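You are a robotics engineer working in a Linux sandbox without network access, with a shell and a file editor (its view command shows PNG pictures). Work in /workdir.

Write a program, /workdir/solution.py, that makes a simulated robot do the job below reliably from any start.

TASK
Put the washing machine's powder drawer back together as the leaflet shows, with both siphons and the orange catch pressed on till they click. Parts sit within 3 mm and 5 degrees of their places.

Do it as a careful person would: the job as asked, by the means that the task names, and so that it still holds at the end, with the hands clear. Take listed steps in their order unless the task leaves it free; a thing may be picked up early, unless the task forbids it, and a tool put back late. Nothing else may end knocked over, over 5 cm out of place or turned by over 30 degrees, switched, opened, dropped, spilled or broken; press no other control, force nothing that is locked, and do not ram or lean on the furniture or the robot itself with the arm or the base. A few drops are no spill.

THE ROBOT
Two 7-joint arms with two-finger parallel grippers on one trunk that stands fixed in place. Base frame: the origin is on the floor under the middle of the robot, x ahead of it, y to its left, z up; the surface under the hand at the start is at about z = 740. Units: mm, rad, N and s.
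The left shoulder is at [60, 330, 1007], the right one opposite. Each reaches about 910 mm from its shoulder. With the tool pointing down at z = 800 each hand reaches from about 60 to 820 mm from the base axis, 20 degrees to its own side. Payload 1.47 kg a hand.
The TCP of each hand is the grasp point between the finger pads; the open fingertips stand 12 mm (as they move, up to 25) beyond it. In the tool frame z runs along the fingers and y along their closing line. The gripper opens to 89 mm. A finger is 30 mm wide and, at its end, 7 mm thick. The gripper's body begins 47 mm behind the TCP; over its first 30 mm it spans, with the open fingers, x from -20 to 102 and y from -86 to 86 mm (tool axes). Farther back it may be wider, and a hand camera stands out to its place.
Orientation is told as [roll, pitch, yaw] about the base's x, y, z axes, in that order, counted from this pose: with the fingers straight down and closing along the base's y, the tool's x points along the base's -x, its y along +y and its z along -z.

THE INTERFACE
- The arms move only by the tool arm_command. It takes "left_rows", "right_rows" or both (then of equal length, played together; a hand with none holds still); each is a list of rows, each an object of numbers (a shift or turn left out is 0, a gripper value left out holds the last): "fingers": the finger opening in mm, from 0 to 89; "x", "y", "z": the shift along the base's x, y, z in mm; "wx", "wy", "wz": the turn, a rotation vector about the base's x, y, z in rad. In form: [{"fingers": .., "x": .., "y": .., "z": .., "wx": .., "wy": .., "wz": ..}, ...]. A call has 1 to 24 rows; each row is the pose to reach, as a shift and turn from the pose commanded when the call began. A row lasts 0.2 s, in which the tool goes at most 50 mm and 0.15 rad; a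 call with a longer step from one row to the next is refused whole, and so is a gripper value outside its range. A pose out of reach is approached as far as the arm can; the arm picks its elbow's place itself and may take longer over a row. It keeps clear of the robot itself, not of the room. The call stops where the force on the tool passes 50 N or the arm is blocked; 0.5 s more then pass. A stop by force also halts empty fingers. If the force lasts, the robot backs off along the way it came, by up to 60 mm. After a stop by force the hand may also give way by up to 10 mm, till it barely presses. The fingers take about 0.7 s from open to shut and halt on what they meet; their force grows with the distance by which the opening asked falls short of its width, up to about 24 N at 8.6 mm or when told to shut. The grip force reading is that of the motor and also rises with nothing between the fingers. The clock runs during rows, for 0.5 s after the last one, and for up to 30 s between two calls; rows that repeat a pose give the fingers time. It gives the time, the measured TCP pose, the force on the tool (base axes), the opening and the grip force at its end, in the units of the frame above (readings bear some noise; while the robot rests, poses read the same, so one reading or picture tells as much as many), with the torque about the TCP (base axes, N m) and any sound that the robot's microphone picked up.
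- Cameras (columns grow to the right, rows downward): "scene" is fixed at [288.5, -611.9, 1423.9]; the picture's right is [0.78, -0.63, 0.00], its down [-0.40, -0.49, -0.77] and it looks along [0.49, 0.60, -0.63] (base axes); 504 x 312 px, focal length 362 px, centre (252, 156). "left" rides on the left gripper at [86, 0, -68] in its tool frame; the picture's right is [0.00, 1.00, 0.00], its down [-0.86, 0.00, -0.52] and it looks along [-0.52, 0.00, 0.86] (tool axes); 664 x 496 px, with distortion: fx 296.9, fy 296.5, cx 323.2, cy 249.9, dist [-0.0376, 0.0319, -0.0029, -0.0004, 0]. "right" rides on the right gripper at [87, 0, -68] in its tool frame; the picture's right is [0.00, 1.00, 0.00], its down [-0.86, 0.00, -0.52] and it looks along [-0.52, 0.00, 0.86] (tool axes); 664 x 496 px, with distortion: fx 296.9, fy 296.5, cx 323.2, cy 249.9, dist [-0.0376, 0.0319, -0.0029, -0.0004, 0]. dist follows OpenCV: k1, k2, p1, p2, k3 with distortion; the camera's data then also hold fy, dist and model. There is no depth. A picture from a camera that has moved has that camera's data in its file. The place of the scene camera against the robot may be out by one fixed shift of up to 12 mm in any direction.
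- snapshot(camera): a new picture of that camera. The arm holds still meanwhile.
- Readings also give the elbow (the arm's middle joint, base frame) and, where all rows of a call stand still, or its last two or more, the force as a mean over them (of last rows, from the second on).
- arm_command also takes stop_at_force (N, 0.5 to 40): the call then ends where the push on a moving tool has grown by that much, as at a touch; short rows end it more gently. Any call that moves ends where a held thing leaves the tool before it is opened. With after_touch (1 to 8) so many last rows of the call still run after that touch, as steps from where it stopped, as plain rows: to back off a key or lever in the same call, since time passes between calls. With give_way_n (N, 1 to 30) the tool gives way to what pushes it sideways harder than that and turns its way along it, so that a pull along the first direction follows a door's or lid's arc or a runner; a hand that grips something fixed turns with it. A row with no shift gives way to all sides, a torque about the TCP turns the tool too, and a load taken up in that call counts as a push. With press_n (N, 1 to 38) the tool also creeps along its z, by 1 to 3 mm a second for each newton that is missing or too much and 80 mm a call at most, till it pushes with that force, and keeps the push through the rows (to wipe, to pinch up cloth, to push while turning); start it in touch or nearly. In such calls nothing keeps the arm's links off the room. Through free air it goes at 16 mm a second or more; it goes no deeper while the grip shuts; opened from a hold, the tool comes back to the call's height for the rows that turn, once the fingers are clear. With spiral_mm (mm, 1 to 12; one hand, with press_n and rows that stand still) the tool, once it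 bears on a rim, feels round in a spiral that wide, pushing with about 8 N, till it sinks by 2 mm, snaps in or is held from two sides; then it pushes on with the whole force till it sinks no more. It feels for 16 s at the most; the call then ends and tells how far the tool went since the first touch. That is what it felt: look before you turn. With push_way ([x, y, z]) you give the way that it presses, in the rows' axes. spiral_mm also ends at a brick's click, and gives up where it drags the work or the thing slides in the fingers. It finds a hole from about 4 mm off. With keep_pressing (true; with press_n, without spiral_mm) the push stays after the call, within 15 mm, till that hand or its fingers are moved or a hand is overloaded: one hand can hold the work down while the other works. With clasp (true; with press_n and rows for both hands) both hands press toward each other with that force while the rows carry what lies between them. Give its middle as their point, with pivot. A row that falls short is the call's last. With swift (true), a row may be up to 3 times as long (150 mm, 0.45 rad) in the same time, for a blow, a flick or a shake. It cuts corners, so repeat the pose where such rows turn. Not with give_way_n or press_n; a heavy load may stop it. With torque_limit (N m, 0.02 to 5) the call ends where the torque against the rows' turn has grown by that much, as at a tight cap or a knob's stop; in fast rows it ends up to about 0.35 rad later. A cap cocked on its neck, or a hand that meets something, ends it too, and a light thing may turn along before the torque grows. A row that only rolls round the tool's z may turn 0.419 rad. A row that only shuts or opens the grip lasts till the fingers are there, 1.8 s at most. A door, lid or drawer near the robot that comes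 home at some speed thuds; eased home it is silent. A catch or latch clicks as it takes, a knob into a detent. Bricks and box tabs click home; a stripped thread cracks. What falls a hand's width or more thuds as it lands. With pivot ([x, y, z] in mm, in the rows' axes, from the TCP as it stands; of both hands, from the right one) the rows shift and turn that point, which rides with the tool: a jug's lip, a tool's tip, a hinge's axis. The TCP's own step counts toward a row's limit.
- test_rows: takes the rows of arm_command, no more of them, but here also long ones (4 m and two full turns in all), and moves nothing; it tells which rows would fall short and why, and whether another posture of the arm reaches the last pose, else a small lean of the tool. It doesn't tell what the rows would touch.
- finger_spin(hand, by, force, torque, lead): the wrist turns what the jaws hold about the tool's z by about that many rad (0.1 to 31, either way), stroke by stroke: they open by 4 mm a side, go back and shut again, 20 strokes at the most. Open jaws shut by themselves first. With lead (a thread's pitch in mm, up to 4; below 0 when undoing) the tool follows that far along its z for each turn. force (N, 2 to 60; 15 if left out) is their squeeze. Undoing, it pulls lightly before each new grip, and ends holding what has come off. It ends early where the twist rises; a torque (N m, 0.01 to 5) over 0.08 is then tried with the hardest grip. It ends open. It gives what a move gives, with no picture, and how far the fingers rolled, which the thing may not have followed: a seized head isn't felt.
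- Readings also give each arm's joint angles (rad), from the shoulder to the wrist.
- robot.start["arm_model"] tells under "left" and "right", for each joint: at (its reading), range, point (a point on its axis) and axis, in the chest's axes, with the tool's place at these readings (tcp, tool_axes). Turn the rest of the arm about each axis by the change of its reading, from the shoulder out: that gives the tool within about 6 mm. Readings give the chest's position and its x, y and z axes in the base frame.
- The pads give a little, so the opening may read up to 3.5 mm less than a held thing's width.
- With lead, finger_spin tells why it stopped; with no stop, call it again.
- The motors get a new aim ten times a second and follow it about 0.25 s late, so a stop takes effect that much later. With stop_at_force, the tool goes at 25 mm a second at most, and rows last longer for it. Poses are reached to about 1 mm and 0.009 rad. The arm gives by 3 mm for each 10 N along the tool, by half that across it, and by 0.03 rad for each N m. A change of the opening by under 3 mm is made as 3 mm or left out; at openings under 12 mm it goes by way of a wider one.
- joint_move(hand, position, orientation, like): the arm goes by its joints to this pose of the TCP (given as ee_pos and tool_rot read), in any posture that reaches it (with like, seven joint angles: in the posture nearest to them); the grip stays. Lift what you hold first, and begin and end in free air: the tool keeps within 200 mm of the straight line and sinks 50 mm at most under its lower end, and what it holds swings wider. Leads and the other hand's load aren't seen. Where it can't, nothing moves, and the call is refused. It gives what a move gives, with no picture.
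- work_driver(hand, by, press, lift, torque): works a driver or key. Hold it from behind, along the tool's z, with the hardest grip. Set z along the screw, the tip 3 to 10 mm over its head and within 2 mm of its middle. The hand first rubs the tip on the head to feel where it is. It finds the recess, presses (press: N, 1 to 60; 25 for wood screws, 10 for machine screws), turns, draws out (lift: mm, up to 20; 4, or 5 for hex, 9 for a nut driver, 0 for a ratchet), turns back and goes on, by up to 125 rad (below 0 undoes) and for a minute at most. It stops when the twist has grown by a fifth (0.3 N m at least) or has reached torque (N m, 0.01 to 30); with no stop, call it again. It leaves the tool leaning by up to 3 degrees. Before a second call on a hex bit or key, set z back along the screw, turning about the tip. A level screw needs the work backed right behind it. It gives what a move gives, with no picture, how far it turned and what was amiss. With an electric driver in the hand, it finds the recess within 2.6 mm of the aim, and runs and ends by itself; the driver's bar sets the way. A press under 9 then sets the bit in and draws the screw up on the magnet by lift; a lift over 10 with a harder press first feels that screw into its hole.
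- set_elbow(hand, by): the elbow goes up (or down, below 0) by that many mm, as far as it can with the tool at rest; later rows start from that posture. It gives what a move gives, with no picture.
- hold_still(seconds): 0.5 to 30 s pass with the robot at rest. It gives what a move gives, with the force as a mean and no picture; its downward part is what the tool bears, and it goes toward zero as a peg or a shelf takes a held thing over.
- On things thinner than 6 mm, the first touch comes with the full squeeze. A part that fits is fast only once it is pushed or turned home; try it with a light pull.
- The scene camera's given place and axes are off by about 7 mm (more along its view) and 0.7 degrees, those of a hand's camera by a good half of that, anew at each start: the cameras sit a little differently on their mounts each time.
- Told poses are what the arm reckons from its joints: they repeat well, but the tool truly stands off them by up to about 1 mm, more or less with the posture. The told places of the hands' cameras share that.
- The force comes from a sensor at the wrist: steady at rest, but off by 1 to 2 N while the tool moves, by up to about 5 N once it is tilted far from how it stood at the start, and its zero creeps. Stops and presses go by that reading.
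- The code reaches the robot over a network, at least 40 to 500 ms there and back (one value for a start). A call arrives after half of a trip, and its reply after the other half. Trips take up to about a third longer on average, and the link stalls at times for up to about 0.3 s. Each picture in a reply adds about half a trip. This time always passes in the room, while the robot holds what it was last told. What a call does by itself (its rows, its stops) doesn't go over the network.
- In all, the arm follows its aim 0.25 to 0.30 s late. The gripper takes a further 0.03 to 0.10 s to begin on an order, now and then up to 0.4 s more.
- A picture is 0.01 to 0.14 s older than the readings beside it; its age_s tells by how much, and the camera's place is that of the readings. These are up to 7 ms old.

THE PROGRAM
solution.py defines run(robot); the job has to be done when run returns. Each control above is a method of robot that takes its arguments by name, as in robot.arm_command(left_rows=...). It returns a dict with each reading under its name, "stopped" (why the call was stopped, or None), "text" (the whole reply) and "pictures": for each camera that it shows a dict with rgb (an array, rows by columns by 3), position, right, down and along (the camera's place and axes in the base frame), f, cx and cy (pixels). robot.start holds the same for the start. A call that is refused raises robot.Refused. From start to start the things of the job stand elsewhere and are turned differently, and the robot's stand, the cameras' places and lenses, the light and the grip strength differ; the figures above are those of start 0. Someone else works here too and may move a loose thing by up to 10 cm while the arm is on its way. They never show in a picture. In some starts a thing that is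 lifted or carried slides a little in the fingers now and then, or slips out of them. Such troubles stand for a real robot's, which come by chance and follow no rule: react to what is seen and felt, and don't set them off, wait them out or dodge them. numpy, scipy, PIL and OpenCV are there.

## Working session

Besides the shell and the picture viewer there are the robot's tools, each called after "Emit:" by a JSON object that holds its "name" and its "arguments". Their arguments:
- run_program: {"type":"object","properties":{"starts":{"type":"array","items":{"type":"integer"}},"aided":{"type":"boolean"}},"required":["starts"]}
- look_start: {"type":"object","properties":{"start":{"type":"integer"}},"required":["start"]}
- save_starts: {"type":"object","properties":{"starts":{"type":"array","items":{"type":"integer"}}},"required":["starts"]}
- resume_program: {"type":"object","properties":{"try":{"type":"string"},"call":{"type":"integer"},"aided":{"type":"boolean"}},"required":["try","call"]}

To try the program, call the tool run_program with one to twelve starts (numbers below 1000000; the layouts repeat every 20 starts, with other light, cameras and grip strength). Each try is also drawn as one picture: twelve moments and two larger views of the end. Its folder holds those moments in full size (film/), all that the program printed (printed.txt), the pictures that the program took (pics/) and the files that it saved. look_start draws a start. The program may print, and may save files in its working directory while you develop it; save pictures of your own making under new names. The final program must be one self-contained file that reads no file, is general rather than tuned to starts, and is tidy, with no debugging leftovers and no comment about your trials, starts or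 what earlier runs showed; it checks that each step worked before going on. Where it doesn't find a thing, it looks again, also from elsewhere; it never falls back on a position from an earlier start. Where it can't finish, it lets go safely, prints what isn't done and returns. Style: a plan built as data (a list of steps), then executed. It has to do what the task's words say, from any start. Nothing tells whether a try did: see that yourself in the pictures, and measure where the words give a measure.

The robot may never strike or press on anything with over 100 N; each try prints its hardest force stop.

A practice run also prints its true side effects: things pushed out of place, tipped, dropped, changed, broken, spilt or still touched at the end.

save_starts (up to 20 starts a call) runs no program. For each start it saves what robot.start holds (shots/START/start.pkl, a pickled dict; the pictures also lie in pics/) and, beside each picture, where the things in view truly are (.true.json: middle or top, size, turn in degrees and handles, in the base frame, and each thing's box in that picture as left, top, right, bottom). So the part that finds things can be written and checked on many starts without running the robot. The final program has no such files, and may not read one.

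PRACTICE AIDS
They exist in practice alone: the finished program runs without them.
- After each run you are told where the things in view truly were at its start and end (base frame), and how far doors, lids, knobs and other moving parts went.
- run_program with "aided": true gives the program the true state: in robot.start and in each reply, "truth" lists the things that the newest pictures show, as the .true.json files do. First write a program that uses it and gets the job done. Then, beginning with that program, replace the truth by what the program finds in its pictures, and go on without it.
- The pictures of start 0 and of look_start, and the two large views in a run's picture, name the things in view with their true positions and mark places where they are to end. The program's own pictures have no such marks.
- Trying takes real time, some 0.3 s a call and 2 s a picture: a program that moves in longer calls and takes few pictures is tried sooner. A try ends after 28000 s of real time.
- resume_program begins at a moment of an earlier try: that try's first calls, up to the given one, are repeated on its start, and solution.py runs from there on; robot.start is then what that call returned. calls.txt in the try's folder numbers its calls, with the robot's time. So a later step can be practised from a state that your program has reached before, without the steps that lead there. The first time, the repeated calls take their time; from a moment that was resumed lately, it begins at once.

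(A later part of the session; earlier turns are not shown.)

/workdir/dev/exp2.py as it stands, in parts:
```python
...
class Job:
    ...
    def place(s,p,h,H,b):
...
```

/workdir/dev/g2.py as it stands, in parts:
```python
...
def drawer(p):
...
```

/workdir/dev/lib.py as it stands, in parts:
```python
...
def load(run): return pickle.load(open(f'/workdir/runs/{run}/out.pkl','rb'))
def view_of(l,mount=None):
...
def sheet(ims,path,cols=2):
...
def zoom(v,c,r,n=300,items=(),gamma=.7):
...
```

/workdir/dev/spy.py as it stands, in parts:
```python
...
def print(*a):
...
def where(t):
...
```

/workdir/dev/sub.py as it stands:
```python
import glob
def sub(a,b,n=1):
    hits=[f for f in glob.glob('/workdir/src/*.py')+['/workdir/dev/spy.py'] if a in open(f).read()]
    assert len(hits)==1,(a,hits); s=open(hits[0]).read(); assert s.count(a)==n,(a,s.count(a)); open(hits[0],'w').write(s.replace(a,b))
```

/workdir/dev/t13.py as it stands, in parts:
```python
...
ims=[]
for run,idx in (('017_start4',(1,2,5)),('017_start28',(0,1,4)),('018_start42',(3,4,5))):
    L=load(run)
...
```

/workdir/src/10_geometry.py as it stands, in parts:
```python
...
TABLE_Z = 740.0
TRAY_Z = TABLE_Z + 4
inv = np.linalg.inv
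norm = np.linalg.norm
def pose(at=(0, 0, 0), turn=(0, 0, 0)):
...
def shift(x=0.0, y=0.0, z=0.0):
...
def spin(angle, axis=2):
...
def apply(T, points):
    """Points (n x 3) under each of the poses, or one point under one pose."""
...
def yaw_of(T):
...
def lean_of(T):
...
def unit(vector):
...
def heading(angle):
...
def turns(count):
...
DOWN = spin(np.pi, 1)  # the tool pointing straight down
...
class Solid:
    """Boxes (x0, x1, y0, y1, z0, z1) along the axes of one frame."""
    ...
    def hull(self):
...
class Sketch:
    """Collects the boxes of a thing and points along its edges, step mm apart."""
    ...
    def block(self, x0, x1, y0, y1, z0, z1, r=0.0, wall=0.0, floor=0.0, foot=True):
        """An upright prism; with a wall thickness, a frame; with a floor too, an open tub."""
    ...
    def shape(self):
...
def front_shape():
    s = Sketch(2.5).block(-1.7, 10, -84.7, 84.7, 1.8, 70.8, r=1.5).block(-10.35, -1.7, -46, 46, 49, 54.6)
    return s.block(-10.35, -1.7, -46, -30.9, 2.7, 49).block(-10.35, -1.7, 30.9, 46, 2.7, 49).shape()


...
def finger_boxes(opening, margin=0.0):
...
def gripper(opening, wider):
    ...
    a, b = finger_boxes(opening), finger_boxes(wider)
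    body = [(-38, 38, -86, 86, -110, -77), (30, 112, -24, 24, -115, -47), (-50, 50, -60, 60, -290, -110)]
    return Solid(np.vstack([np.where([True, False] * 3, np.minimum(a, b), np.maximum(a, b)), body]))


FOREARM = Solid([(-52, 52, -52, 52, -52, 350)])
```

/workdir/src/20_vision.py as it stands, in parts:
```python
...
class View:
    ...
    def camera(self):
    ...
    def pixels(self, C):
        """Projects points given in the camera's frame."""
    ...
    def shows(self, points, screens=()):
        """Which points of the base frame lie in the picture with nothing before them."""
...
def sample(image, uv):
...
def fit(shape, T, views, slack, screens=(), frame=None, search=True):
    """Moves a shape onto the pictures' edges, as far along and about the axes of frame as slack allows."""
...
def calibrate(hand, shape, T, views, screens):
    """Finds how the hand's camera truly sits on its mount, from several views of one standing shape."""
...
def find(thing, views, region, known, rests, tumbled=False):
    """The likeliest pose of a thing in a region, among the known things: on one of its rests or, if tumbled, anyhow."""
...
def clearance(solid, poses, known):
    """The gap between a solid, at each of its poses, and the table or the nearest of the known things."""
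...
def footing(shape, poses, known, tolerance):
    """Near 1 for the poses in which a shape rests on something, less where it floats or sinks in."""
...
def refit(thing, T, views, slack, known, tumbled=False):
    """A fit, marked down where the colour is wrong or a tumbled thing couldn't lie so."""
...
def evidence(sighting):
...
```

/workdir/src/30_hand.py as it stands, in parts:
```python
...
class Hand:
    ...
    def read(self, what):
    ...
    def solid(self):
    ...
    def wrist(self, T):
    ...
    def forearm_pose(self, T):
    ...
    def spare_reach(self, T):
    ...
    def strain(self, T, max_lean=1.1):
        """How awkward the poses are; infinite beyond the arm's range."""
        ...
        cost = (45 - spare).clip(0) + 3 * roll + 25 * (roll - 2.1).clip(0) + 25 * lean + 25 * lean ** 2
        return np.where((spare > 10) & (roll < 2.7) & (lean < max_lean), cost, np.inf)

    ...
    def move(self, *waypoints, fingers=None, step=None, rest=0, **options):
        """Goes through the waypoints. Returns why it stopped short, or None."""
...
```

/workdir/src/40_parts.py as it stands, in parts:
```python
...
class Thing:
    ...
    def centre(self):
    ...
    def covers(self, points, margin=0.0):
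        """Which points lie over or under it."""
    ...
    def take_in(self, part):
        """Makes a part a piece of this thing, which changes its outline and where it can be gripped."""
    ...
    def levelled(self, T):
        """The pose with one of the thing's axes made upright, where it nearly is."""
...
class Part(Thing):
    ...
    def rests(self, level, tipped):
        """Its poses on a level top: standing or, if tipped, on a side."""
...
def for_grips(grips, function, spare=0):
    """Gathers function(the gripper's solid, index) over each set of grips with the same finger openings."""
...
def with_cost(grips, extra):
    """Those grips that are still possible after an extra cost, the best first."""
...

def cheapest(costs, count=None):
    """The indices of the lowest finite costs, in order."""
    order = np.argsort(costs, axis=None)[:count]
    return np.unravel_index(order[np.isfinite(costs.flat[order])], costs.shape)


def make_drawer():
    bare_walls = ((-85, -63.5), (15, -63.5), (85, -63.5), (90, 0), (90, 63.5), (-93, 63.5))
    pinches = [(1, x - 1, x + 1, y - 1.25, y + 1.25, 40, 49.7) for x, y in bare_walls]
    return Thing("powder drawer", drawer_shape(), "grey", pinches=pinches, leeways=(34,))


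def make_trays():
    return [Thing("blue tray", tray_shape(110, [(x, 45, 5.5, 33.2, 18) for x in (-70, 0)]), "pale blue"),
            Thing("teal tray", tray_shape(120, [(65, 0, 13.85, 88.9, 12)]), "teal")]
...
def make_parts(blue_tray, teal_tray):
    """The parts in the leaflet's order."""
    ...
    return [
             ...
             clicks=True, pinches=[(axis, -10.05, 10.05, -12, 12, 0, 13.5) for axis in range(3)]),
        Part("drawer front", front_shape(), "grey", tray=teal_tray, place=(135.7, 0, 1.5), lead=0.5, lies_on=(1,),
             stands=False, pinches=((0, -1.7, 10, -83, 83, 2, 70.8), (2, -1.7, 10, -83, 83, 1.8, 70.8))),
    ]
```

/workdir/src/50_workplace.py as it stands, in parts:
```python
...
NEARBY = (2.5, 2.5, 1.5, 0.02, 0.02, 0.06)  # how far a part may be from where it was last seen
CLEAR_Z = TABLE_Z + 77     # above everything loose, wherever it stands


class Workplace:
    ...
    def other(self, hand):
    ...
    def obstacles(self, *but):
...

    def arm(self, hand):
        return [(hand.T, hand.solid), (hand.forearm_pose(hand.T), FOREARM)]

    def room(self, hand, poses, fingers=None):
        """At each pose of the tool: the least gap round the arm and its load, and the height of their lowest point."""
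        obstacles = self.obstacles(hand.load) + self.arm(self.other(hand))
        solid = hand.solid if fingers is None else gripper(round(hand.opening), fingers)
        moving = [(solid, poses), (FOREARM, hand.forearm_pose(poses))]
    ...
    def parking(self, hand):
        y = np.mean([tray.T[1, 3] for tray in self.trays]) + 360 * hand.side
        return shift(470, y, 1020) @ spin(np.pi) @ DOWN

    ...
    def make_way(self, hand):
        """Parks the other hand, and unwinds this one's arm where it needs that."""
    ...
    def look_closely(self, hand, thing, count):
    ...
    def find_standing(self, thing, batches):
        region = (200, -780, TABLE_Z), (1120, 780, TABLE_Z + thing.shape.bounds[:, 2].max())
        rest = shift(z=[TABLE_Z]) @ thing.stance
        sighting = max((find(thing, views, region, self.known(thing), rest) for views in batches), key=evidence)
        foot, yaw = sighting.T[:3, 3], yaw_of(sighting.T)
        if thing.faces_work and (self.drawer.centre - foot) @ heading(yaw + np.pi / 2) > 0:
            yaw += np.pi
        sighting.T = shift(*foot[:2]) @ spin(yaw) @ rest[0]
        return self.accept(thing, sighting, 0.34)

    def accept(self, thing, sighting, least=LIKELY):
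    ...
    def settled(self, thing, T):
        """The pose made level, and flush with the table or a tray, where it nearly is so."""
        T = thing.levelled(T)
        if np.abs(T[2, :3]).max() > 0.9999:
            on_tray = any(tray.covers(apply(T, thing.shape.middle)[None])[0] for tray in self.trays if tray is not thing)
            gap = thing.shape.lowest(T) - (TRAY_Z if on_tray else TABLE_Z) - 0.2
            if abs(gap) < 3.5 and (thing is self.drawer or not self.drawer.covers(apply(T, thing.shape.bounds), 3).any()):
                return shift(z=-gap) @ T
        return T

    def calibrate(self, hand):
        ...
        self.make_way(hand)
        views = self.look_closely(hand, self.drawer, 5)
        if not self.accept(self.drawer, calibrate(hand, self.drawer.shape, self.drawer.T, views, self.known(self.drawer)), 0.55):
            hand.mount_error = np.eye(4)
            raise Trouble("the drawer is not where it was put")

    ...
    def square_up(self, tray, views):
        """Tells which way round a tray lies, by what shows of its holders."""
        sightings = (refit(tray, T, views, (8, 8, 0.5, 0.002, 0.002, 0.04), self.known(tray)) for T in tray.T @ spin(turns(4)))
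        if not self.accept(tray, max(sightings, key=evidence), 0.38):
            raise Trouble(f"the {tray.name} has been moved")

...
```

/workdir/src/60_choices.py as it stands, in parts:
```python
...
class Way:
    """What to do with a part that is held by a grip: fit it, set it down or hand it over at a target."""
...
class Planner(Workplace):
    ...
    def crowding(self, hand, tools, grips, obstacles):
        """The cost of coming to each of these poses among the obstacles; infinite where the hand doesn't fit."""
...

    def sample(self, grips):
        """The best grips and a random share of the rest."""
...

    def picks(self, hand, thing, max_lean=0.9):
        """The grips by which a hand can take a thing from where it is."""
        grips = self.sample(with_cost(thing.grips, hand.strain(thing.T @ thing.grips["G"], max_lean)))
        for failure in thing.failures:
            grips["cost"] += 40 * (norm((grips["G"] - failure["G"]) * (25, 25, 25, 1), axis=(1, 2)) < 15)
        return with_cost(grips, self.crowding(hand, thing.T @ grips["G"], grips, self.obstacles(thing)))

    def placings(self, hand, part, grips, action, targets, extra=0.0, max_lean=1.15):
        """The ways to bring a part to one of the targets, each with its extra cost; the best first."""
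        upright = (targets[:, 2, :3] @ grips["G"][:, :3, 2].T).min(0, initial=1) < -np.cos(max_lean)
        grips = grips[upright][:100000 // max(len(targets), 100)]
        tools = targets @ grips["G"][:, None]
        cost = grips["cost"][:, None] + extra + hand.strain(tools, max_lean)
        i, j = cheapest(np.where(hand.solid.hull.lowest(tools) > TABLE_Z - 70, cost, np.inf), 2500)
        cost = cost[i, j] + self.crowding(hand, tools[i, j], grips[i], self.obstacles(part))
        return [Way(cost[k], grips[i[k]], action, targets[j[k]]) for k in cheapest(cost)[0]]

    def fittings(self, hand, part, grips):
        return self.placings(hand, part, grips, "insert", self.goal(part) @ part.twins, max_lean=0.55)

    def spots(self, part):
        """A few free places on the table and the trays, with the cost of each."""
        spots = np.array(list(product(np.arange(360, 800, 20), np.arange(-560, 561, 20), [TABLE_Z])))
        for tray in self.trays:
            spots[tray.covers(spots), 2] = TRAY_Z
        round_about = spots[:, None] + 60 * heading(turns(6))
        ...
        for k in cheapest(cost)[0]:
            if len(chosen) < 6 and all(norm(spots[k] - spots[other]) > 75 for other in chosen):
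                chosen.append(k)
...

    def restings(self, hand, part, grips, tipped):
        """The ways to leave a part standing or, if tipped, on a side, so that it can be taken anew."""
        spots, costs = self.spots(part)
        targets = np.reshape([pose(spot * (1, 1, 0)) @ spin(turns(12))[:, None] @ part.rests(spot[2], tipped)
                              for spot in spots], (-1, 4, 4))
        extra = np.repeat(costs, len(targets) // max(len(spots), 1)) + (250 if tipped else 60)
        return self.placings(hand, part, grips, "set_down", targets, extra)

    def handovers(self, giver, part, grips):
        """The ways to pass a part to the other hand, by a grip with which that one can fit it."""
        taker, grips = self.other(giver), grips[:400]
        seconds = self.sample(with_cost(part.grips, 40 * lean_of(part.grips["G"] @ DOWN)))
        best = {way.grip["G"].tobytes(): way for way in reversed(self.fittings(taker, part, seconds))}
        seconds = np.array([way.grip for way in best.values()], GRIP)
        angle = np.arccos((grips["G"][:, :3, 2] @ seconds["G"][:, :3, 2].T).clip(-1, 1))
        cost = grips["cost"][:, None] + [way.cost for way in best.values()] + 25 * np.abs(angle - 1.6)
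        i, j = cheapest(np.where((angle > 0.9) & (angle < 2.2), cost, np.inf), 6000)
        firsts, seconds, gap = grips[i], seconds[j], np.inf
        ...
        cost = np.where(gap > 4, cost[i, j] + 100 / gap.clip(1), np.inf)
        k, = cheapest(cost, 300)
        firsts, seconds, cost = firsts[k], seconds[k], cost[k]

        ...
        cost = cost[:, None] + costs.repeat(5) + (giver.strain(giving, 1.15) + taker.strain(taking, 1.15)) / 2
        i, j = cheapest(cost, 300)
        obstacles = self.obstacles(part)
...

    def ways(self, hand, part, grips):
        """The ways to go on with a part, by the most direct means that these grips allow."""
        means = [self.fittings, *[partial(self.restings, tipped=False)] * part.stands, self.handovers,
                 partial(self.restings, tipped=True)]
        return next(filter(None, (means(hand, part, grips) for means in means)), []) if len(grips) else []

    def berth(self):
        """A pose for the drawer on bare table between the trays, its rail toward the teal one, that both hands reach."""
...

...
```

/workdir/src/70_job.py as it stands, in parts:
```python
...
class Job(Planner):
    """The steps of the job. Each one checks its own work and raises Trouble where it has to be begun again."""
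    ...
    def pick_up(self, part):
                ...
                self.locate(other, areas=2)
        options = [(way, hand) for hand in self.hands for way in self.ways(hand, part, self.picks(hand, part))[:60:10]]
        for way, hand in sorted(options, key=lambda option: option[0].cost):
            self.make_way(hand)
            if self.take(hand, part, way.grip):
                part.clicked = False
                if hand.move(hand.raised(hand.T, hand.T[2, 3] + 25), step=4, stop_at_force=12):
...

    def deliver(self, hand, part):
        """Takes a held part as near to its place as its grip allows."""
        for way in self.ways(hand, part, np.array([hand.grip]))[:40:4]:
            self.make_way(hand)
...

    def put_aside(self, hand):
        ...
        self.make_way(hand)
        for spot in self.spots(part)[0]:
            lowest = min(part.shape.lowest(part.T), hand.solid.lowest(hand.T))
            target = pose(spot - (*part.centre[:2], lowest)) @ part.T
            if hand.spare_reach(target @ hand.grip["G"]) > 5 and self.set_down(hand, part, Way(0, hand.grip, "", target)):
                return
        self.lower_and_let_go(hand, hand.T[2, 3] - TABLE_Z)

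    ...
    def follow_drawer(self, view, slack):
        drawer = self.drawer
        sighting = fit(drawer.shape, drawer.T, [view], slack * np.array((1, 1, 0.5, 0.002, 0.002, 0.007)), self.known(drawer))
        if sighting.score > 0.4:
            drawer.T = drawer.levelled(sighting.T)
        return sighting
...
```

View /tmp/a.png

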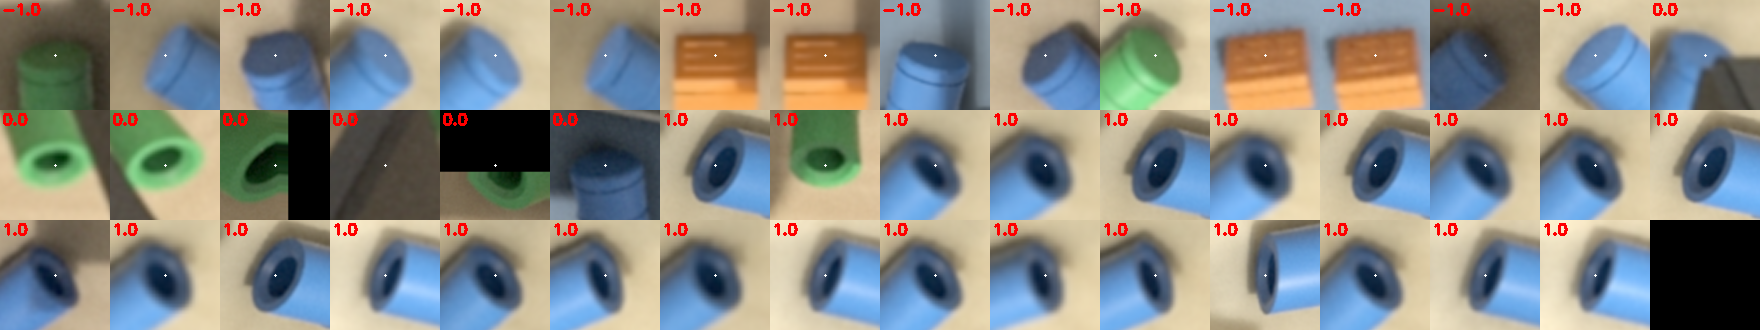

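```bash
cd /workdir/dev && cat > t17.py <<'E'
from lib import *
P=make_parts(None,None)[-1]; ims=[]
def ortho(v,T,x):
    y,z=np.meshgrid(np.arange(-95,95,.25),np.arange(80,-8,-.25)); pts=apply(T,np.stack([np.full(y.size,x),y.ravel(),z.ravel()],1))
    im=sample(v.image,v.pixels(apply(inv(v.camera),pts)).reshape(*y.shape,2)).clip(0,255).astype(np.uint8).copy()
    for zz in range(0,80,10): cv2.line(im,(370,(80-zz)*4),(390,(80-zz)*4),(255,0,0)); cv2.putText(im,str(zz),(392,(80-zz)*4+4),0,.4,(255,0,0))
    for yy in range(-90,91,10): cv2.line(im,((yy+95)*4,150),((yy+95)*4,160+10*(yy%50==0)),(255,0,0))
    return im
for run in ('018_start43','017_start28','016_start27'):
  best=[]
  for l in load(run):
    T=l['things']['drawer front']
    if T is None or 'drawer front' in l['lost'] or lean_of(T)>.1 or 'examine' not in l['tag']: continue
    v=view_of(l); c=apply(T,P.shape.middle); d=v.camera[:3,3]-c
    if norm(d)<300 and v.shows(apply(T,P.shape.bounds)).all(): best.append((unit(d)@T[:3,0],v,T))
  if best:
    k,v,T=max(best,key=lambda b:b[0]); print(k); ims.append(ortho(v,fit(P.shape,T,[v],(1,1,1,.01,.01,.01)).T,10))
l=next(l for l in load('019_start45') if l['call']==415); ims.append(ortho(view_of(l),l['things']['drawer front'],10))
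sheet(ims,'/tmp/a.png',2)
E
python t17.py
```

```text
0.6407499647114171
0.1693157303923975
-0.020901820920479684
```

View /tmp/a.png

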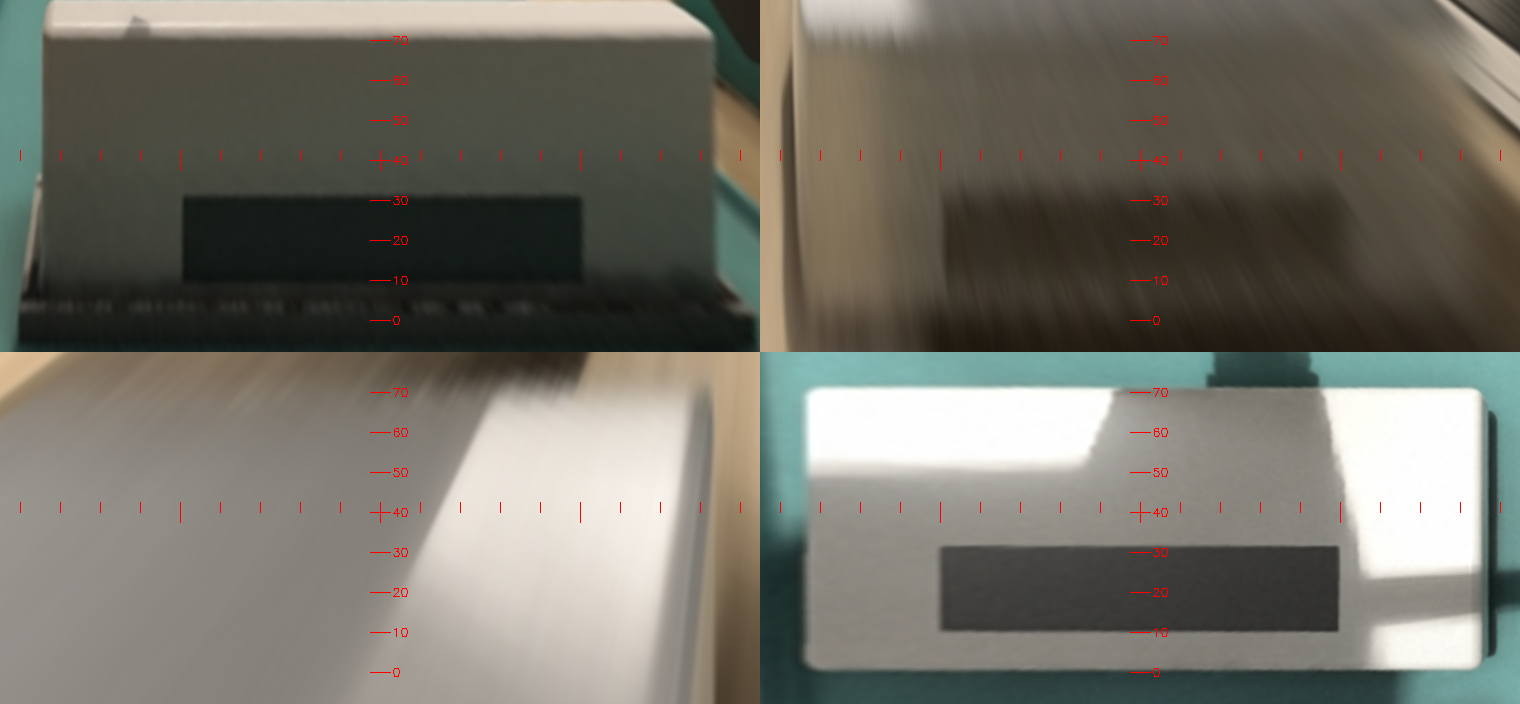

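```bash
cd /workdir/dev && python - <<'E'
from sub import sub
# front model
sub('''    s = Sketch(2.5).block(-1.7, 10, -84.7, 84.7, 1.8, 70.8, r=1.5).block(-10.35, -1.7, -46, 46, 49, 54.6)
''','''    s = Sketch(2.5).block(-1.7, 10, -84.7, 84.7, 1.2, 70.8, r=1.5).block(-10.35, -1.7, -46, 46, 49, 54.6)
    s.block(9, 10.4, -50, 50, 10, 31.3)
''')
sub("(2, -1.7, 10, -83, 83, 1.8, 70.8)","(2, -1.7, 10, -83, 83, 0.2, 72)")
# settling
sub('''        T = thing.levelled(T)
        if np.abs(T[2, :3]).max() > 0.9999:
            on_tray = any(tray.covers(apply(T, thing.shape.middle)[None])[0] for tray in self.trays if tray is not thing)
            gap = thing.shape.lowest(T) - (TRAY_Z if on_tray else TABLE_Z) - 0.2
            if abs(gap) < 3.5 and (thing is self.drawer or not self.drawer.covers(apply(T, thing.shape.bounds), 3).any()):
                return shift(z=-gap) @ T
        return T
''','''        if thing not in self.parts:
            return shift(*T[:2, 3], TABLE_Z) @ spin(yaw_of(T)) @ thing.stance
        T = thing.levelled(T)
        on_tray = any(tray.covers(apply(T, thing.shape.middle)[None])[0] for tray in self.trays)
        gap = thing.shape.lowest(T) - (TRAY_Z if on_tray else TABLE_Z) - 0.2
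        flush = np.abs(T[2, :3]).max() > 0.9999 and abs(gap) < 2.5
        return shift(z=-gap) @ T if flush and not self.drawer.covers(apply(T, thing.shape.bounds), 3).any() else T
''')
sub('''        rest = shift(z=[TABLE_Z]) @ thing.stance
        sighting = max((find(thing, views, region, self.known(thing), rest) for views in batches), key=evidence)
        foot, yaw = sighting.T[:3, 3], yaw_of(sighting.T)
        if thing.faces_work and (self.drawer.centre - foot) @ heading(yaw + np.pi / 2) > 0:
            yaw += np.pi
        sighting.T = shift(*foot[:2]) @ spin(yaw) @ rest[0]
''','''        rest = shift(z=[TABLE_Z]) @ thing.stance
        sighting = max((find(thing, views, region, self.known(thing), rest) for views in batches), key=evidence)
        if thing.faces_work and (self.drawer.centre - sighting.T[:3, 3]) @ heading(yaw_of(sighting.T) + np.pi / 2) > 0:
            sighting.T = sighting.T @ inv(thing.stance) @ spin(np.pi) @ thing.stance
''')
sub('''        views = self.look_closely(hand, self.drawer, 5)
        if not self.accept(self.drawer, calibrate(hand, self.drawer.shape, self.drawer.T, views, self.known(self.drawer)), 0.55):
''','''        drawer = self.drawer
        views = self.look_closely(hand, drawer, 5)
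        if not self.accept(drawer, calibrate(hand, drawer.shape, self.settled(drawer, drawer.T), views, self.known(drawer)), 0.52):
''')
# which way round a tray lies
sub('''        """Tells which way round a tray lies, by what shows of its holders."""
        sightings = (refit(tray, T, views, (8, 8, 0.5, 0.002, 0.002, 0.04), self.known(tray)) for T in tray.T @ spin(turns(4)))
        if not self.accept(tray, max(sightings, key=evidence), 0.38):
''','''        """Tells which way round a tray lies, by what shows of its holders and by the parts they would run through."""
        def merit(sighting):
            return evidence(sighting) * footing(tray.shape, sighting.T[None], known, 2)[0]

        known = self.known(tray)
        sightings = (refit(tray, T, views, (8, 8, 0.5, 0.002, 0.002, 0.04), known) for T in tray.T @ spin(turns(4)))
        if not self.accept(tray, max(sightings, key=merit), 0.38):
''')
# arms
sub('''        return np.where((spare > 10) & (roll < 2.7) & (lean < max_lean), cost, np.inf)''',
'''        cramped = (spare > 390) | (self.wrist(T)[..., 0] < 170)
        return np.where((spare > 10) & ~cramped & (roll < 2.7) & (lean < max_lean), cost, np.inf)''')
sub("(-50, 50, -60, 60, -290, -110)]","(-50, 50, -60, 60, -150, -110),\n            (-72, 72, -72, 72, -310, -150)]")
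sub("FOREARM = Solid([(-52, 52, -52, 52, -52, 350)])","FOREARM = Solid([(-58, 58, -58, 58, -58, 350)])")
sub('''+ 360 * hand.side''','''+ 420 * hand.side''')
sub('''    def arm(self, hand):
        return [(hand.T, hand.solid), (hand.forearm_pose(hand.T), FOREARM)]
''','''    def arm(self, hand):
        return [(hand.T, hand.solid), (hand.forearm_pose(hand.T), FOREARM)]

    def surroundings(self, hand, *but):
        """What is in a hand's way while the other one is parked."""
        return self.obstacles(*but) + [(self.parking(self.other(hand)), PARKING_SPACE)]
''')
sub('''CLEAR_Z = TABLE_Z + 77     # above everything loose, wherever it stands
''','''CLEAR_Z = TABLE_Z + 77     # above everything loose, wherever it stands
PARKING_SPACE = Solid([(-200, 150, -130, 130, -340, 50)])
''')
sub("self.crowding(hand, thing.T @ grips[\"G\"], grips, self.obstacles(thing)))","self.crowding(hand, thing.T @ grips[\"G\"], grips, self.surroundings(hand, thing)))")
sub("self.crowding(hand, tools[i, j], grips[i], self.obstacles(part))","self.crowding(hand, tools[i, j], grips[i], self.surroundings(hand, part))")
# variety of grips
sub('''def cheapest(costs, count=None):''','''def varied(grips, count):
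    """So many of the grips, which come best first, in such a way that every kind of them is among these."""
    kinds = np.column_stack([grips["width"], 4 * np.abs(grips["G"][:, 2, 1]), 4 * grips["G"][:, 2, 2], grips["G"][:, 2, 3] / 8])
    kinds, ranks = np.unique(kinds.round(), axis=0, return_inverse=True)[1].ravel(), np.zeros(len(grips))
    for kind in set(kinds):
        ranks[kinds == kind] = np.arange(np.sum(kinds == kind))
    return grips[np.argsort(grips["cost"] + 4 * ranks)[:count]]


def cheapest(costs, count=None):''')
sub("grips = grips[upright][:100000 // max(len(targets), 100)]","grips = varied(grips[upright], 1000)")
sub('''    def restings(self, hand, part, grips, tipped):
        """The ways to leave a part standing or, if tipped, on a side, so that it can be taken anew."""
        spots, costs = self.spots(part)
        targets = np.reshape([pose(spot * (1, 1, 0)) @ spin(turns(12))[:, None] @ part.rests(spot[2], tipped)
                              for spot in spots], (-1, 4, 4))
        extra = np.repeat(costs, len(targets) // max(len(spots), 1)) + (250 if tipped else 60)
        return self.placings(hand, part, grips, "set_down", targets, extra)
''','''    def restings(self, hand, part, grips, rest):
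        """The ways to leave a part on a free place, in the pose that rest has over the origin but for its yaw."""
        spots, costs = self.spots(part)
        targets = (pose(spots)[:, None] @ spin(turns(12)) @ rest).reshape(-1, 4, 4)
        return self.placings(hand, part, grips, "set_down", targets, costs.repeat(12) + self.random.uniform(60, 66, len(targets)))

    def standings(self, hand, part, grips):
        return self.restings(hand, part, grips, part.rests(0, tipped=False)) if part.stands else []
''')
sub('''        """The ways to pass a part to the other hand, by a grip with which that one can fit it."""
        taker, grips = self.other(giver), grips[:400]
        seconds = self.sample(with_cost(part.grips, 40 * lean_of(part.grips["G"] @ DOWN)))
        best = {way.grip["G"].tobytes(): way for way in reversed(self.fittings(taker, part, seconds))}
''','''        """The ways to pass a part to the other hand, by a grip with which that one can fit it or stand it up."""
        taker, grips = self.other(giver), varied(grips, 500)
        seconds = self.sample(with_cost(part.grips, 40 * lean_of(part.grips["G"] @ DOWN)))
        onward = self.fittings(taker, part, seconds) + self.standings(taker, part, seconds)
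        best = {way.grip["G"].tobytes(): way for way in reversed(onward)}
''')
sub('''        means = [self.fittings, *[partial(self.restings, tipped=False)] * part.stands, self.handovers,
                 partial(self.restings, tipped=True)]
        return''','''        means = self.fittings, self.standings, self.handovers
        return''')
sub('''        options = [(way, hand) for hand in self.hands for way in self.ways(hand, part, self.picks(hand, part))[:60:10]]
        for way, hand in sorted(options, key=lambda option: option[0].cost):
            self.make_way(hand)
            if self.take(hand, part, way.grip):
''','''        for hand, grip in self.first_grips(part):
            self.make_way(hand)
            if self.take(hand, part, grip):
''')
sub('''    def berth(self):''','''    def first_grips(self, part):
        """Hands and grips to take a part by, the best first; at worst such as can only move it to a freer place."""
        options = []
        for hand in self.hands:
            grips = self.picks(hand, part)
            options += [(way.cost, hand, way.grip) for way in self.ways(hand, part, grips)[:60:10]]
            options += [(grip["cost"] + 1000, hand, grip) for grip in grips[:30:10]]
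        return [option[1:] for option in sorted(options, key=lambda option: option[0])]

    def berth(self):''')
sub('''        for way in self.ways(hand, part, np.array([hand.grip]))[:40:4]:''','''        hand.move(hand.T)
        for way in self.ways(hand, part, np.array([hand.grip]))[:40:4]:''')
sub('''        for spot in self.spots(part)[0]:
            lowest = min(part.shape.lowest(part.T), hand.solid.lowest(hand.T))
            target = pose(spot - (*part.centre[:2], lowest)) @ part.T
            if hand.spare_reach(target @ hand.grip["G"]) > 5 and self.set_down(hand, part, Way(0, hand.grip, "", target)):
                return
''','''        lowest = min(part.shape.lowest(part.T), hand.solid.lowest(hand.T) - 1.5)
        for way in self.restings(hand, part, np.array([hand.grip]), shift(*-part.centre[:2], -lowest) @ part.T)[:40:4]:
            if self.set_down(hand, part, way):
                return
''')
E
grep -n "def gripper" -A8 ../src/10_geometry.py
cat > plan_test.py <<'E'
from lib import *
import sys
def job_at(run,index,start=5):
    L=load(run); l=L[index]
    job=Job(types.SimpleNamespace(start=pickle.load(open(f'/workdir/shots/{start}/start.pkl','rb'))))
    for t in (job.drawer,*job.trays,*job.parts,*job.bystanders):
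        t.T=l['things'][t.name]; t.lost=t.T is None or t.name in l['lost']
    job.overviews=[view_of(x) for x in L[:6]]; job.drawer_then=(L[6]['things']['powder drawer'],job.drawer.shape.hull)
    return job,L
if __name__=='__main__':
    run=sys.argv[1]; rng=np.random.default_rng(int(sys.argv[2])); inside=len(sys.argv)>3
    L=load(run); i=next(k for k,l in enumerate(L) if 'install' in l['tag'] or 'examine' in l['tag']); job,L=job_at(run,i)
    for P in job.parts:
        res=[]; t0=time.time(); home=P.centre if P.T is not None else P.tray.centre
        n=0
        while n<8:
            if inside: at=apply(job.drawer.T,(rng.uniform(-120,120),rng.uniform(-60,60),2.5))
            else:
                at=home+(job.drawer.centre-home)*rng.uniform(0,.8)+rng.normal(size=3)*40; at[2]=TRAY_Z if any(t.covers(at[None])[0] for t in job.trays) else TABLE_Z
            flip=spin(np.pi,0)@pose(-P.shape.middle); flip=shift(z=at[2]+.3-P.shape.lowest(flip))@flip
            R=np.concatenate([P.rests(at[2],True) if P.lies_on else flip[None]])
            T=R[rng.integers(len(R))]
            if (P.clicks and rng.random()<.25): T=flip
            T=shift(*at[:2])@spin(rng.uniform(0,6.28))@T
            if clearance(P.shape,T[None],job.known(P))[0]<0.05:
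                if inside and P.shape.radius>45 or time.time()-t0>120: n+=.02
                continue
            n+=1; P.T=T; P.lost=False; best=None; cnt=0
            for h in job.hands:
                g=job.picks(h,P); cnt+=len(g); w=job.ways(h,P,g)
                if w and (best is None or w[0].cost<best.cost): best=w[0]
            res.append(f"{np.degrees(lean_of(T)):.0f}:"+(f"{best.action[:4]}{best.cost:.0f}" if best else f"NONE({cnt})"))
        print(P.name,*res,f'{(time.time()-t0)/8:.0f}s',flush=True); P.fitted=True; job.drawer.take_in(P)
E
(OMP_NUM_THREADS=1 python plan_test.py 018_start43 0 > /tmp/p1.txt 2>&1 &  OMP_NUM_THREADS=1 timeout 560 python plan_test.py 016_start27 1 in > /tmp/p2.txt 2>&1; wait) ; cat /tmp/p1.txt /tmp/p2.txt
```

```text
314:def gripper(opening, wider):
315-    """The fingers as they sweep between two openings, the gripper's body, its camera and the wrist."""
316-    a, b = finger_boxes(opening), finger_boxes(wider)
317-    body = [(-38, 38, -86, 86, -110, -77), (30, 112, -24, 24, -115, -47), (-50, 50, -60, 60, -150, -110),
318-            (-72, 72, -72, 72, -310, -150)]
319-    return Solid(np.vstack([np.where([True, False] * 3, np.minimum(a, b), np.maximum(a, b)), body]))
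320-
321-
322-FOREARM = Solid([(-58, 58, -58, 58, -58, 350)])
lane divider 90:hand198 90:hand173 90:hand176 90:hand185 90:hand199 90:hand176 90:hand190 90:NONE(2) 1s
liquid gate 90:NONE(14) 90:hand193 90:hand188 90:hand210 90:hand195 90:NONE(4) 90:hand215 90:hand259 1s
softener siphon 90:hand229 180:NONE(3024) 180:hand328 90:hand294 90:NONE(2214) 90:set_187 90:set_235 90:NONE(1127) 3s
bleach siphon 90:set_201 90:NONE(139) 90:hand244 90:NONE(306) 180:hand348 90:NONE(119) 90:NONE(1330) 180:NONE(89) 2s
dosing insert 90:set_180 90:set_185 90:set_174 90:set_207 90:set_225 90:hand191 90:set_187 90:hand163 1s
softener lid 180:hand283 180:hand289 180:hand282 180:hand279 180:NONE(0) 180:hand277 180:hand282 180:hand289 1s
release catch 180:NONE(90) 90:hand180 90:set_206 90:hand177 90:NONE(218) 90:hand294 90:NONE(302) 90:NONE(254) 1s
drawer front 90:hand175 90:hand199 90:hand196 90:hand194 90:hand199 90:hand183 90:hand183 90:hand183 1s
lane divider 90:NONE(0) 90:NONE(0) 90:NONE(0) 90:NONE(0) 90:NONE(0) 90:NONE(0) 90:NONE(0) 15s
liquid gate 90:NONE(0) 90:NONE(0) 90:NONE(0) 90:NONE(0) 90:NONE(0) 15s
softener siphon 90:NONE(0) 90:NONE(0) 90:NONE(0) 90:NONE(0) 180:NONE(392) 180:NONE(322) 180:NONE(7) 90:NONE(0) 2s
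bleach siphon 180:NONE(0) 180:NONE(8) 90:NONE(0) 180:NONE(102) 180:NONE(121) 180:NONE(0) 180:NONE(12) 90:NONE(0) 2s
dosing insert 0s
softener lid 0s
release catch 90:NONE(0) 180:NONE(0) 90:NONE(0) 90:NONE(0) 90:NONE(0) 90:hand180 90:NONE(0) 90:NONE(0) 1s
drawer front 0s
```

```bash
cd /workdir/dev && python - <<'E'
from sub import sub
sub('''        upright = (targets[:, 2, :3] @ grips["G"][:, :3, 2].T).min(0, initial=1) < -np.cos(max_lean)
        grips = varied(grips[upright], 1000)
        tools = targets @ grips["G"][:, None]
        cost = grips["cost"][:, None] + extra + hand.strain(tools, max_lean)
        i, j = cheapest(np.where(hand.solid.hull.lowest(tools) > TABLE_Z - 70, cost, np.inf), 2500)
''','''        if not len(targets):
            return []
        tools = targets[0] @ grips["G"]
        lowest = for_grips(grips, lambda solid, k: solid.lowest(tools[k])) - part.shape.lowest(targets[0])
        grips = varied(grips[(lean_of(tools @ DOWN) < max_lean) & (lowest > 0)], 1000)
        tools = targets @ grips["G"][:, None]
        cost = grips["cost"][:, None] + extra + hand.strain(tools, max_lean)
        i, j = cheapest(cost, 4000)
''')
E
cat > t18.py <<'E'
from plan_test import *
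run='018_start43'; L=load(run); i=next(k for k,l in enumerate(L) if 'examine' in l['tag']); job,L=job_at(run,i)
for P in job.parts: P.lost=True
print(job.drawer.centre,[t.centre for t in job.trays])
for k,flipped in ((2,0),(2,1),(6,0),(6,1)):
  P=job.parts[k]; P.lost=False
  for at in ((620,job.drawer.centre[1]+60,740),(450,job.drawer.centre[1]+220,740)):
    out=[]
    for yaw in turns(6):
        flip=spin(np.pi,0)@pose(-P.shape.middle); flip=shift(z=at[2]+.3-P.shape.lowest(flip))@flip
        P.T=shift(*at[:2])@spin(yaw)@(flip if flipped else P.rests(at[2],True)[0]); r=[]
        for h in job.hands:
            g=job.picks(h,P); a=job.standings(h,P,g); b=job.handovers(h,P,g); r.append(f"{len(g)}/{len(a)}/{len(b)}")
        out.append(' '.join(r))
    print(P.name,flipped,np.round(at),' | '.join(out),flush=True)
  P.lost=True
E
python t18.py
```

```text
[548.72   6.08 768.34] [array([664.96, 328.95, 749.61]), array([ 653.38, -306.84,  745.76])]
softener siphon 0 [620.  66. 740.] 50/0/208 144/0/300 | 0/0/0 0/0/0 | 0/0/0 0/0/0 | 43/0/0 147/0/0 | 0/0/0 0/0/0 | 0/0/0 0/0/0
softener siphon 0 [450. 226. 740.] 23/0/0 0/0/0 | 96/0/0 0/0/0 | 357/0/0 0/0/0 | 25/2/0 0/0/0 | 85/5/0 0/0/0 | 345/0/0 0/0/0
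softener siphon 1 [620.  66. 740.] 327/0/148 233/0/146 | 337/0/0 260/0/272 | 315/0/56 232/0/134 | 316/0/0 216/0/124 | 329/0/168 238/0/188 | 327/0/0 230/0/300
softener siphon 1 [450. 226. 740.] 648/0/0 0/0/0 | 563/0/0 0/0/0 | 597/0/0 0/0/0 | 610/0/0 0/0/0 | 589/0/0 0/0/0 | 599/0/0 0/0/0
release catch 0 [620.  66. 740.] 163/4/206 72/0/200 | 0/0/0 0/0/0 | 0/0/0 0/0/0 | 163/0/222 72/0/257 | 0/0/0 0/0/0 | 0/0/0 0/0/0
release catch 0 [450. 226. 740.] 108/0/0 0/0/0 | 132/0/0 0/0/0 | 94/0/0 0/0/0 | 108/0/0 0/0/0 | 132/0/0 0/0/0 | 90/0/0 0/0/0
release catch 1 [620.  66. 740.] 8/0/0 0/0/0 | 0/0/0 0/0/0 | 0/0/0 0/0/0 | 8/0/0 0/0/0 | 0/0/0 0/0/0 | 0/0/0 0/0/0
release catch 1 [450. 226. 740.] 54/0/0 0/0/0 | 22/0/0 0/0/0 | 68/0/0 0/0/0 | 54/0/0 0/0/0 | 22/0/42 0/0/0 | 68/0/0 0/0/0
```

```bash
cd /workdir/dev && cat > t19.py <<'E'
from plan_test import *
import lib
run='018_start43'; L=load(run); i=next(k for k,l in enumerate(L) if 'examine' in l['tag']); job,L=job_at(run,i)
for P in job.parts: P.lost=True
P=job.parts[2]; P.lost=False; h=job.hands[0]
oc=lib.cheapest
def ch(c,n=None):
    r=oc(c,n); print('   cheapest',sys._getframe(1).f_code.co_name,c.shape,np.isfinite(c).sum()); return r
for yaw in (1,2):
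  P.T=shift(450,226)@spin(yaw)@P.rests(740,True)[0]
  print(len(P.grips),np.isfinite(h.strain(P.T@P.grips['G'],.9)).sum())
  g=job.picks(h,P); print(len(g),np.unique(np.degrees(lean_of(g['G']@DOWN)).round(),return_counts=True),np.unique(g['width'],return_counts=True))
  print(job.spots(P))
  lib.cheapest=ch; job.standings(h,P,g); job.handovers(h,P,g); lib.cheapest=oc
E
python t19.py
```

```text
96768 10568
98 (array([ 90., 105., 120., 135.]), array([43, 12, 24, 19])) (array([21. , 37.2]), array([59, 39]))
(array([[440., 200., 740.],
       [400., 120., 740.],
       [400.,  40., 740.],
       [480., 280., 740.],
       [400., 280., 740.],
       [400., -40., 740.]]), array([ 4.2 ,  7.06, 11.57, 12.14, 15.76, 16.25]))
   cheapest spots (976,) 630
   cheapest placings (0, 72) 0
   cheapest placings (0,) 0
   cheapest with_cost (96768,) 96768
   cheapest placings (1000, 24) 19413
   cheapest placings (4000,) 3328
   cheapest spots (976,) 630
   cheapest placings (1000, 72) 46291
   cheapest placings (4000,) 0
   cheapest handovers (98, 144) 11376
   cheapest handovers (6000,) 344
   cheapest spots (976,) 630
   cheapest handovers (300, 35) 3406
   cheapest handovers (300,) 0
96768 12100
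336 (array([60., 75., 90.]), array([  6,   3, 327])) (array([21. , 37.2]), array([ 14, 322]))
(array([[440., 200., 740.],
       [400., 120., 740.],
       [400.,  40., 740.],
       [480., 280., 740.],
       [400., 280., 740.],
       [400., -40., 740.]]), array([ 4.2 ,  7.06, 11.57, 12.14, 15.76, 16.25]))
   cheapest spots (976,) 630
   cheapest placings (0, 72) 0
   cheapest placings (0,) 0
   cheapest with_cost (96768,) 96768
   cheapest placings (1000, 24) 19321
   cheapest placings (4000,) 3328
   cheapest spots (976,) 630
   cheapest placings (1000, 72) 45974
   cheapest placings (4000,) 0
   cheapest handovers (336, 144) 48384
   cheapest handovers (6000,) 0
   cheapest spots (976,) 630
   cheapest handovers (0, 35) 0
   cheapest handovers (0,) 0
```

```bash
cd /workdir/dev && python - <<'E'
from sub import sub
import re
s=open('../src/40_parts.py').read()
a=s.index('def varied('); b=s.index('def cheapest(')
s=s[:a]+s[b:]
s=s.replace('''    return np.unravel_index(order[np.isfinite(costs.flat[order])], costs.shape)
''','''    return np.unravel_index(order[np.isfinite(costs.flat[order])], costs.shape)


def shortlist(costs, count):
    """The indices of so many finite costs: the lowest, and the others ever more thinly as they rise."""
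    order = cheapest(costs.ravel())[0]
    if len(order) > count:
        even = np.arange(count)
        order = order[even + ((len(order) - count) * (even / count) ** 3).astype(int)]
    return np.unravel_index(order, costs.shape)
''')
open('../src/40_parts.py','w').write(s)
s=open('../src/60_choices.py').read()
a=s.index('    def sample(self'); b=s.index('    def fittings(')
s=s[:a]+'''    def picks(self, hand, thing, max_lean=0.9):
        """The grips by which a hand can take a thing from where it is."""
        tools = thing.T @ thing.grips["G"]
        clear = for_grips(thing.grips, lambda solid, k: solid.lowest(tools[k])) > TABLE_Z + 0.3
        grips = with_cost(thing.grips[clear], hand.strain(tools[clear], max_lean))
        grips = grips[shortlist(grips["cost"], 6000)]
        for failure in thing.failures:
            grips["cost"] += 40 * (norm((grips["G"] - failure["G"]) * (25, 25, 25, 1), axis=(1, 2)) < 15)
        return with_cost(grips, self.crowding(hand, thing.T @ grips["G"], grips, self.surroundings(hand, thing)))

    def placings(self, hand, part, grips, action, targets, extra=0.0, max_lean=1.15):
        """The ways to bring a part to one of the targets, which differ in place and yaw; the best first."""
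        if not len(targets):
            return []
        tools = targets[0] @ grips["G"]
        lowest = for_grips(grips, lambda solid, k: solid.lowest(tools[k])) - part.shape.lowest(targets[0])
        grips = grips[(lean_of(tools @ DOWN) < max_lean) & (lowest > 0)]
        grips = grips[shortlist(grips["cost"], 1000)]
        tools = targets @ grips["G"][:, None]
        cost = grips["cost"][:, None] + extra + hand.strain(tools, max_lean)
        i, j = shortlist(cost, 4000)
        cost = cost[i, j] + self.crowding(hand, tools[i, j], grips[i], self.surroundings(hand, part))
        return [Way(cost[k], grips[i[k]], action, targets[j[k]]) for k in cheapest(cost)[0]]

'''+s[b:]
s=s.replace('''        taker, grips = self.other(giver), varied(grips, 500)
        seconds = self.sample(with_cost(part.grips, 40 * lean_of(part.grips["G"] @ DOWN)))
''','''        taker, grips = self.other(giver), grips[shortlist(grips["cost"], 1000)]
        seconds = with_cost(part.grips, 40 * lean_of(part.grips["G"] @ DOWN))
''').replace("i, j = cheapest(np.where((angle > 0.9) & (angle < 2.2), cost, np.inf), 6000)","i, j = shortlist(np.where((angle > 0.9) & (angle < 2.2), cost, np.inf), 20000)").replace("k, = cheapest(cost, 300)","k, = shortlist(cost, 400)").replace("i, j = cheapest(cost, 300)","i, j = shortlist(cost, 1500)")
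s=s.replace("if len(chosen) < 6 and all(norm(spots[k] - spots[other]) > 75","if len(chosen) < 10 and all(norm(spots[k] - spots[other]) > 85")
open('../src/60_choices.py','w').write(s)
E
sed -i 's/lib.cheapest=ch/lib.shortlist=ch/; s/lib.cheapest=oc/lib.shortlist=oc/; s/oc=lib.cheapest/oc=lib.shortlist/; s/print(job.spots(P))//; s/job.standings(h,P,g); job.handovers(h,P,g)/print(len(job.standings(h,P,g)),len(job.handovers(h,P,g)))/' t19.py; python t19.py; sed -i 's/(620,job.drawer.centre\[1\]+60,740)/(700,job.drawer.centre[1]+60,740)/' t18.py; time python t18.py
```

```text
96768 10568
378 (array([ 90., 105., 120., 135.]), array([156,  40, 108,  74])) (array([21. , 37.2]), array([234, 144]))
   cheapest placings (0,) 0
   cheapest placings (0, 120) 0
   cheapest handovers (378,) 378
   cheapest placings (7488,) 7488
   cheapest placings (1000, 24) 18566
   cheapest placings (12096,) 12096
   cheapest placings (1000, 120) 58828
   cheapest handovers (378, 683) 198890
   cheapest handovers (20000,) 848
   cheapest handovers (400, 55) 5105
0 264
96768 12100
1350 (array([60., 75., 90.]), array([  18,   20, 1312])) (array([21. , 37.2]), array([  70, 1280]))
   cheapest placings (0,) 0
   cheapest placings (0, 120) 0
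   cheapest handovers (1350,) 1350
   cheapest placings (7488,) 7488
   cheapest placings (1000, 24) 18566
   cheapest placings (12096,) 12096
   cheapest placings (1000, 120) 58828
   cheapest handovers (1000, 694) 673792
   cheapest handovers (20000,) 34
   cheapest handovers (34, 55) 427
0 117
[548.72   6.08 768.34] [array([664.96, 328.95, 749.61]), array([ 653.38, -306.84,  745.76])]
softener siphon 0 [700.  66. 740.] 4818/0/254 2062/0/302 | 1974/0/465 256/0/523 | 3514/0/410 1680/66/122 | 4818/0/261 2062/0/506 | 1974/18/425 256/0/501 | 3514/0/149 1680/0/173
softener siphon 0 [450. 226. 740.] 93/0/220 0/0/0 | 374/0/308 0/0/0 | 1304/0/96 0/0/0 | 93/21/99 0/0/0 | 374/38/404 0/0/0 | 1304/0/367 0/0/0
softener siphon 1 [700.  66. 740.] 3104/0/483 1780/0/527 | 3104/0/475 1780/0/518 | 3104/0/486 1780/0/517 | 3104/0/499 1780/0/569 | 3104/0/458 1780/0/558 | 3104/0/482 1780/0/490
softener siphon 1 [450. 226. 740.] 1238/0/368 0/0/0 | 1238/0/334 0/0/0 | 1238/0/353 0/0/0 | 1238/0/352 0/0/0 | 1238/0/386 0/0/0 | 1238/0/375 0/0/0
release catch 0 [700.  66. 740.] 350/4/464 210/0/303 | 316/0/497 148/0/282 | 404/0/469 102/0/727 | 350/0/525 210/80/196 | 318/0/457 148/0/33 | 404/0/452 102/0/454
release catch 0 [450. 226. 740.] 108/0/0 0/0/0 | 132/0/350 0/0/0 | 94/0/363 0/0/0 | 108/0/479 0/0/0 | 132/0/414 0/0/0 | 90/10/453 0/0/0
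release catch 1 [700.  66. 740.] 322/0/568 168/0/580 | 192/0/717 67/0/649 | 300/0/545 96/0/606 | 322/0/567 168/0/562 | 192/0/722 67/0/637 | 300/0/535 96/0/600
release catch 1 [450. 226. 740.] 54/0/393 0/0/0 | 22/0/421 0/0/0 | 68/0/469 0/0/0 | 54/0/406 0/0/0 | 22/0/460 0/0/0 | 68/0/423 0/0/0
real	2m46.639s
user	3m9.830s
sys	0m1.079s
```

```bash
cd /workdir/runs && for d in 01[1-9]*; do [ -f $d/log.txt ] && awk -v d=$d '/^ *take\(/{t=$0; sub(/.*#/,"",t); n++} /^ *(insert|set_down|hand_over)\(/{s=$0; sub(/^ */,"",s); sub(/\(.*#/," ",s)} /DROP/{dr=1} /slipped/{ if(!dr) {x=$0; sub(/.*: the/,"",x); sub(/slipped.*/,"",x); print d, x, "take",t, s, "|", l}; dr=0; l=""} /left the tool/{l=$0; sub(/ *!! /,"",l); sub(/\(.*/,"",l)} END{print d,"takes",n}' $d/log.txt; done | awk '/takes/{printf "%s:%s ", $1,$3; next} {print "\n" $0}' | grep -v '^$' | cut -c1-200; ls | head -40 | tr '\n' ' '
```

```text
011_start20: 011_start21: 011_start25: 011_start26: 011_start27: 011_start28: 011_start29: 011_start30: 012_start25: 013_start27: 014_start27:3 015_start27:4 016_start27:9 017_start0:13 
017_start21  liquid gate  take 109 insert 114 | 115 stopped in row 5 
017_start21  dosing insert  take 247 insert 252 | 253 stopped in row 11 
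017_start21  release catch  take 325 insert 331 | 332 stopped in row 10 
017_start21  release catch  take 446 insert 451 | 452 stopped in row 6 
017_start21:20 017_start28:9 
017_start4  softener siphon  take 136 insert 141 | 143 stopped in row 1 
017_start4  bleach siphon  take 220 insert 225 | 226 stopped in row 15 
017_start4  bleach siphon  take 291 set_down 297 | 299 stopped in row 5 
017_start4  release catch  take 599 insert 604 | 609 stopped in row 16 
017_start4:22 
018_start41  softener siphon  take 546 set_down 551 | 552 stopped in row 7 
018_start41  bleach siphon  take 748 set_down 753 | 754 stopped in row 12 
018_start41  release catch  take 995 insert 1000 | 1001 stopped in row 11 
018_start41:50 018_start42:9 018_start43:17 019_start45:16 019_start46:24 
019_start47  softener siphon  take 239 insert 244 | 245 stopped in row 5 
019_start47  softener siphon  take 259 set_down 264 | 265 stopped in row 14 
019_start47  softener siphon  take 352 insert 357 | 358 stopped in row 15 
019_start47  release catch  take 967 insert 942 | 972 stopped in row 7 
019_start47:31 
002_start8 003_start4 004_start4 005_start4 006_start4 007_start1 007_start8 008_start4 009_start4 010_start2 010_start3 010_start4 011_start20 011_start21 011_start25 011_start26 011_start27 011_start28 011_start29 011_start30 012_start25 013_start27 014_start27 015_start27 016_start27 017_start0 017_start21 017_start28 017_start4 018_start41 018_start42 018_start43 019_start45 019_start46 019_start47 
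```

```bash
cd /workdir/dev && python - <<'E'
from lib import *
L=load('018_start43'); ims=[]
for l in L:
    if 'gauge' in l['tag'] and len(l['screens'])>1:
        T=l['screens'][1][0]; v=view_of(l)
        if norm(T[:3,3]-l['tool'][:3,3])>100 and T[2,3]<900:
            d=unit(v.camera[:3,3]-T[:3,3]); op=2*(l['screens'][1][1][1,1]+1); 
            ims.append((abs(d@T[:3,0]),v,T,op))
ims.sort(key=lambda x:-x[0]); out=[]
for k,v,T,op in ims[:2]+ims[-1:]:
    print(k,op); sk=Sketch(2)
    for b in finger_boxes(op): sk.block(*b)
    out.append(zoom(v,apply(T,(0,0,-15)),62,600,[(sk.shape(),T,(255,0,0))],gamma=.45))
sheet(out,'/tmp/a.png',3)
E
```

```text
0.8448106622031925 28.1
0.421039921190248 20.8
0.06893642352758085 20.8
```

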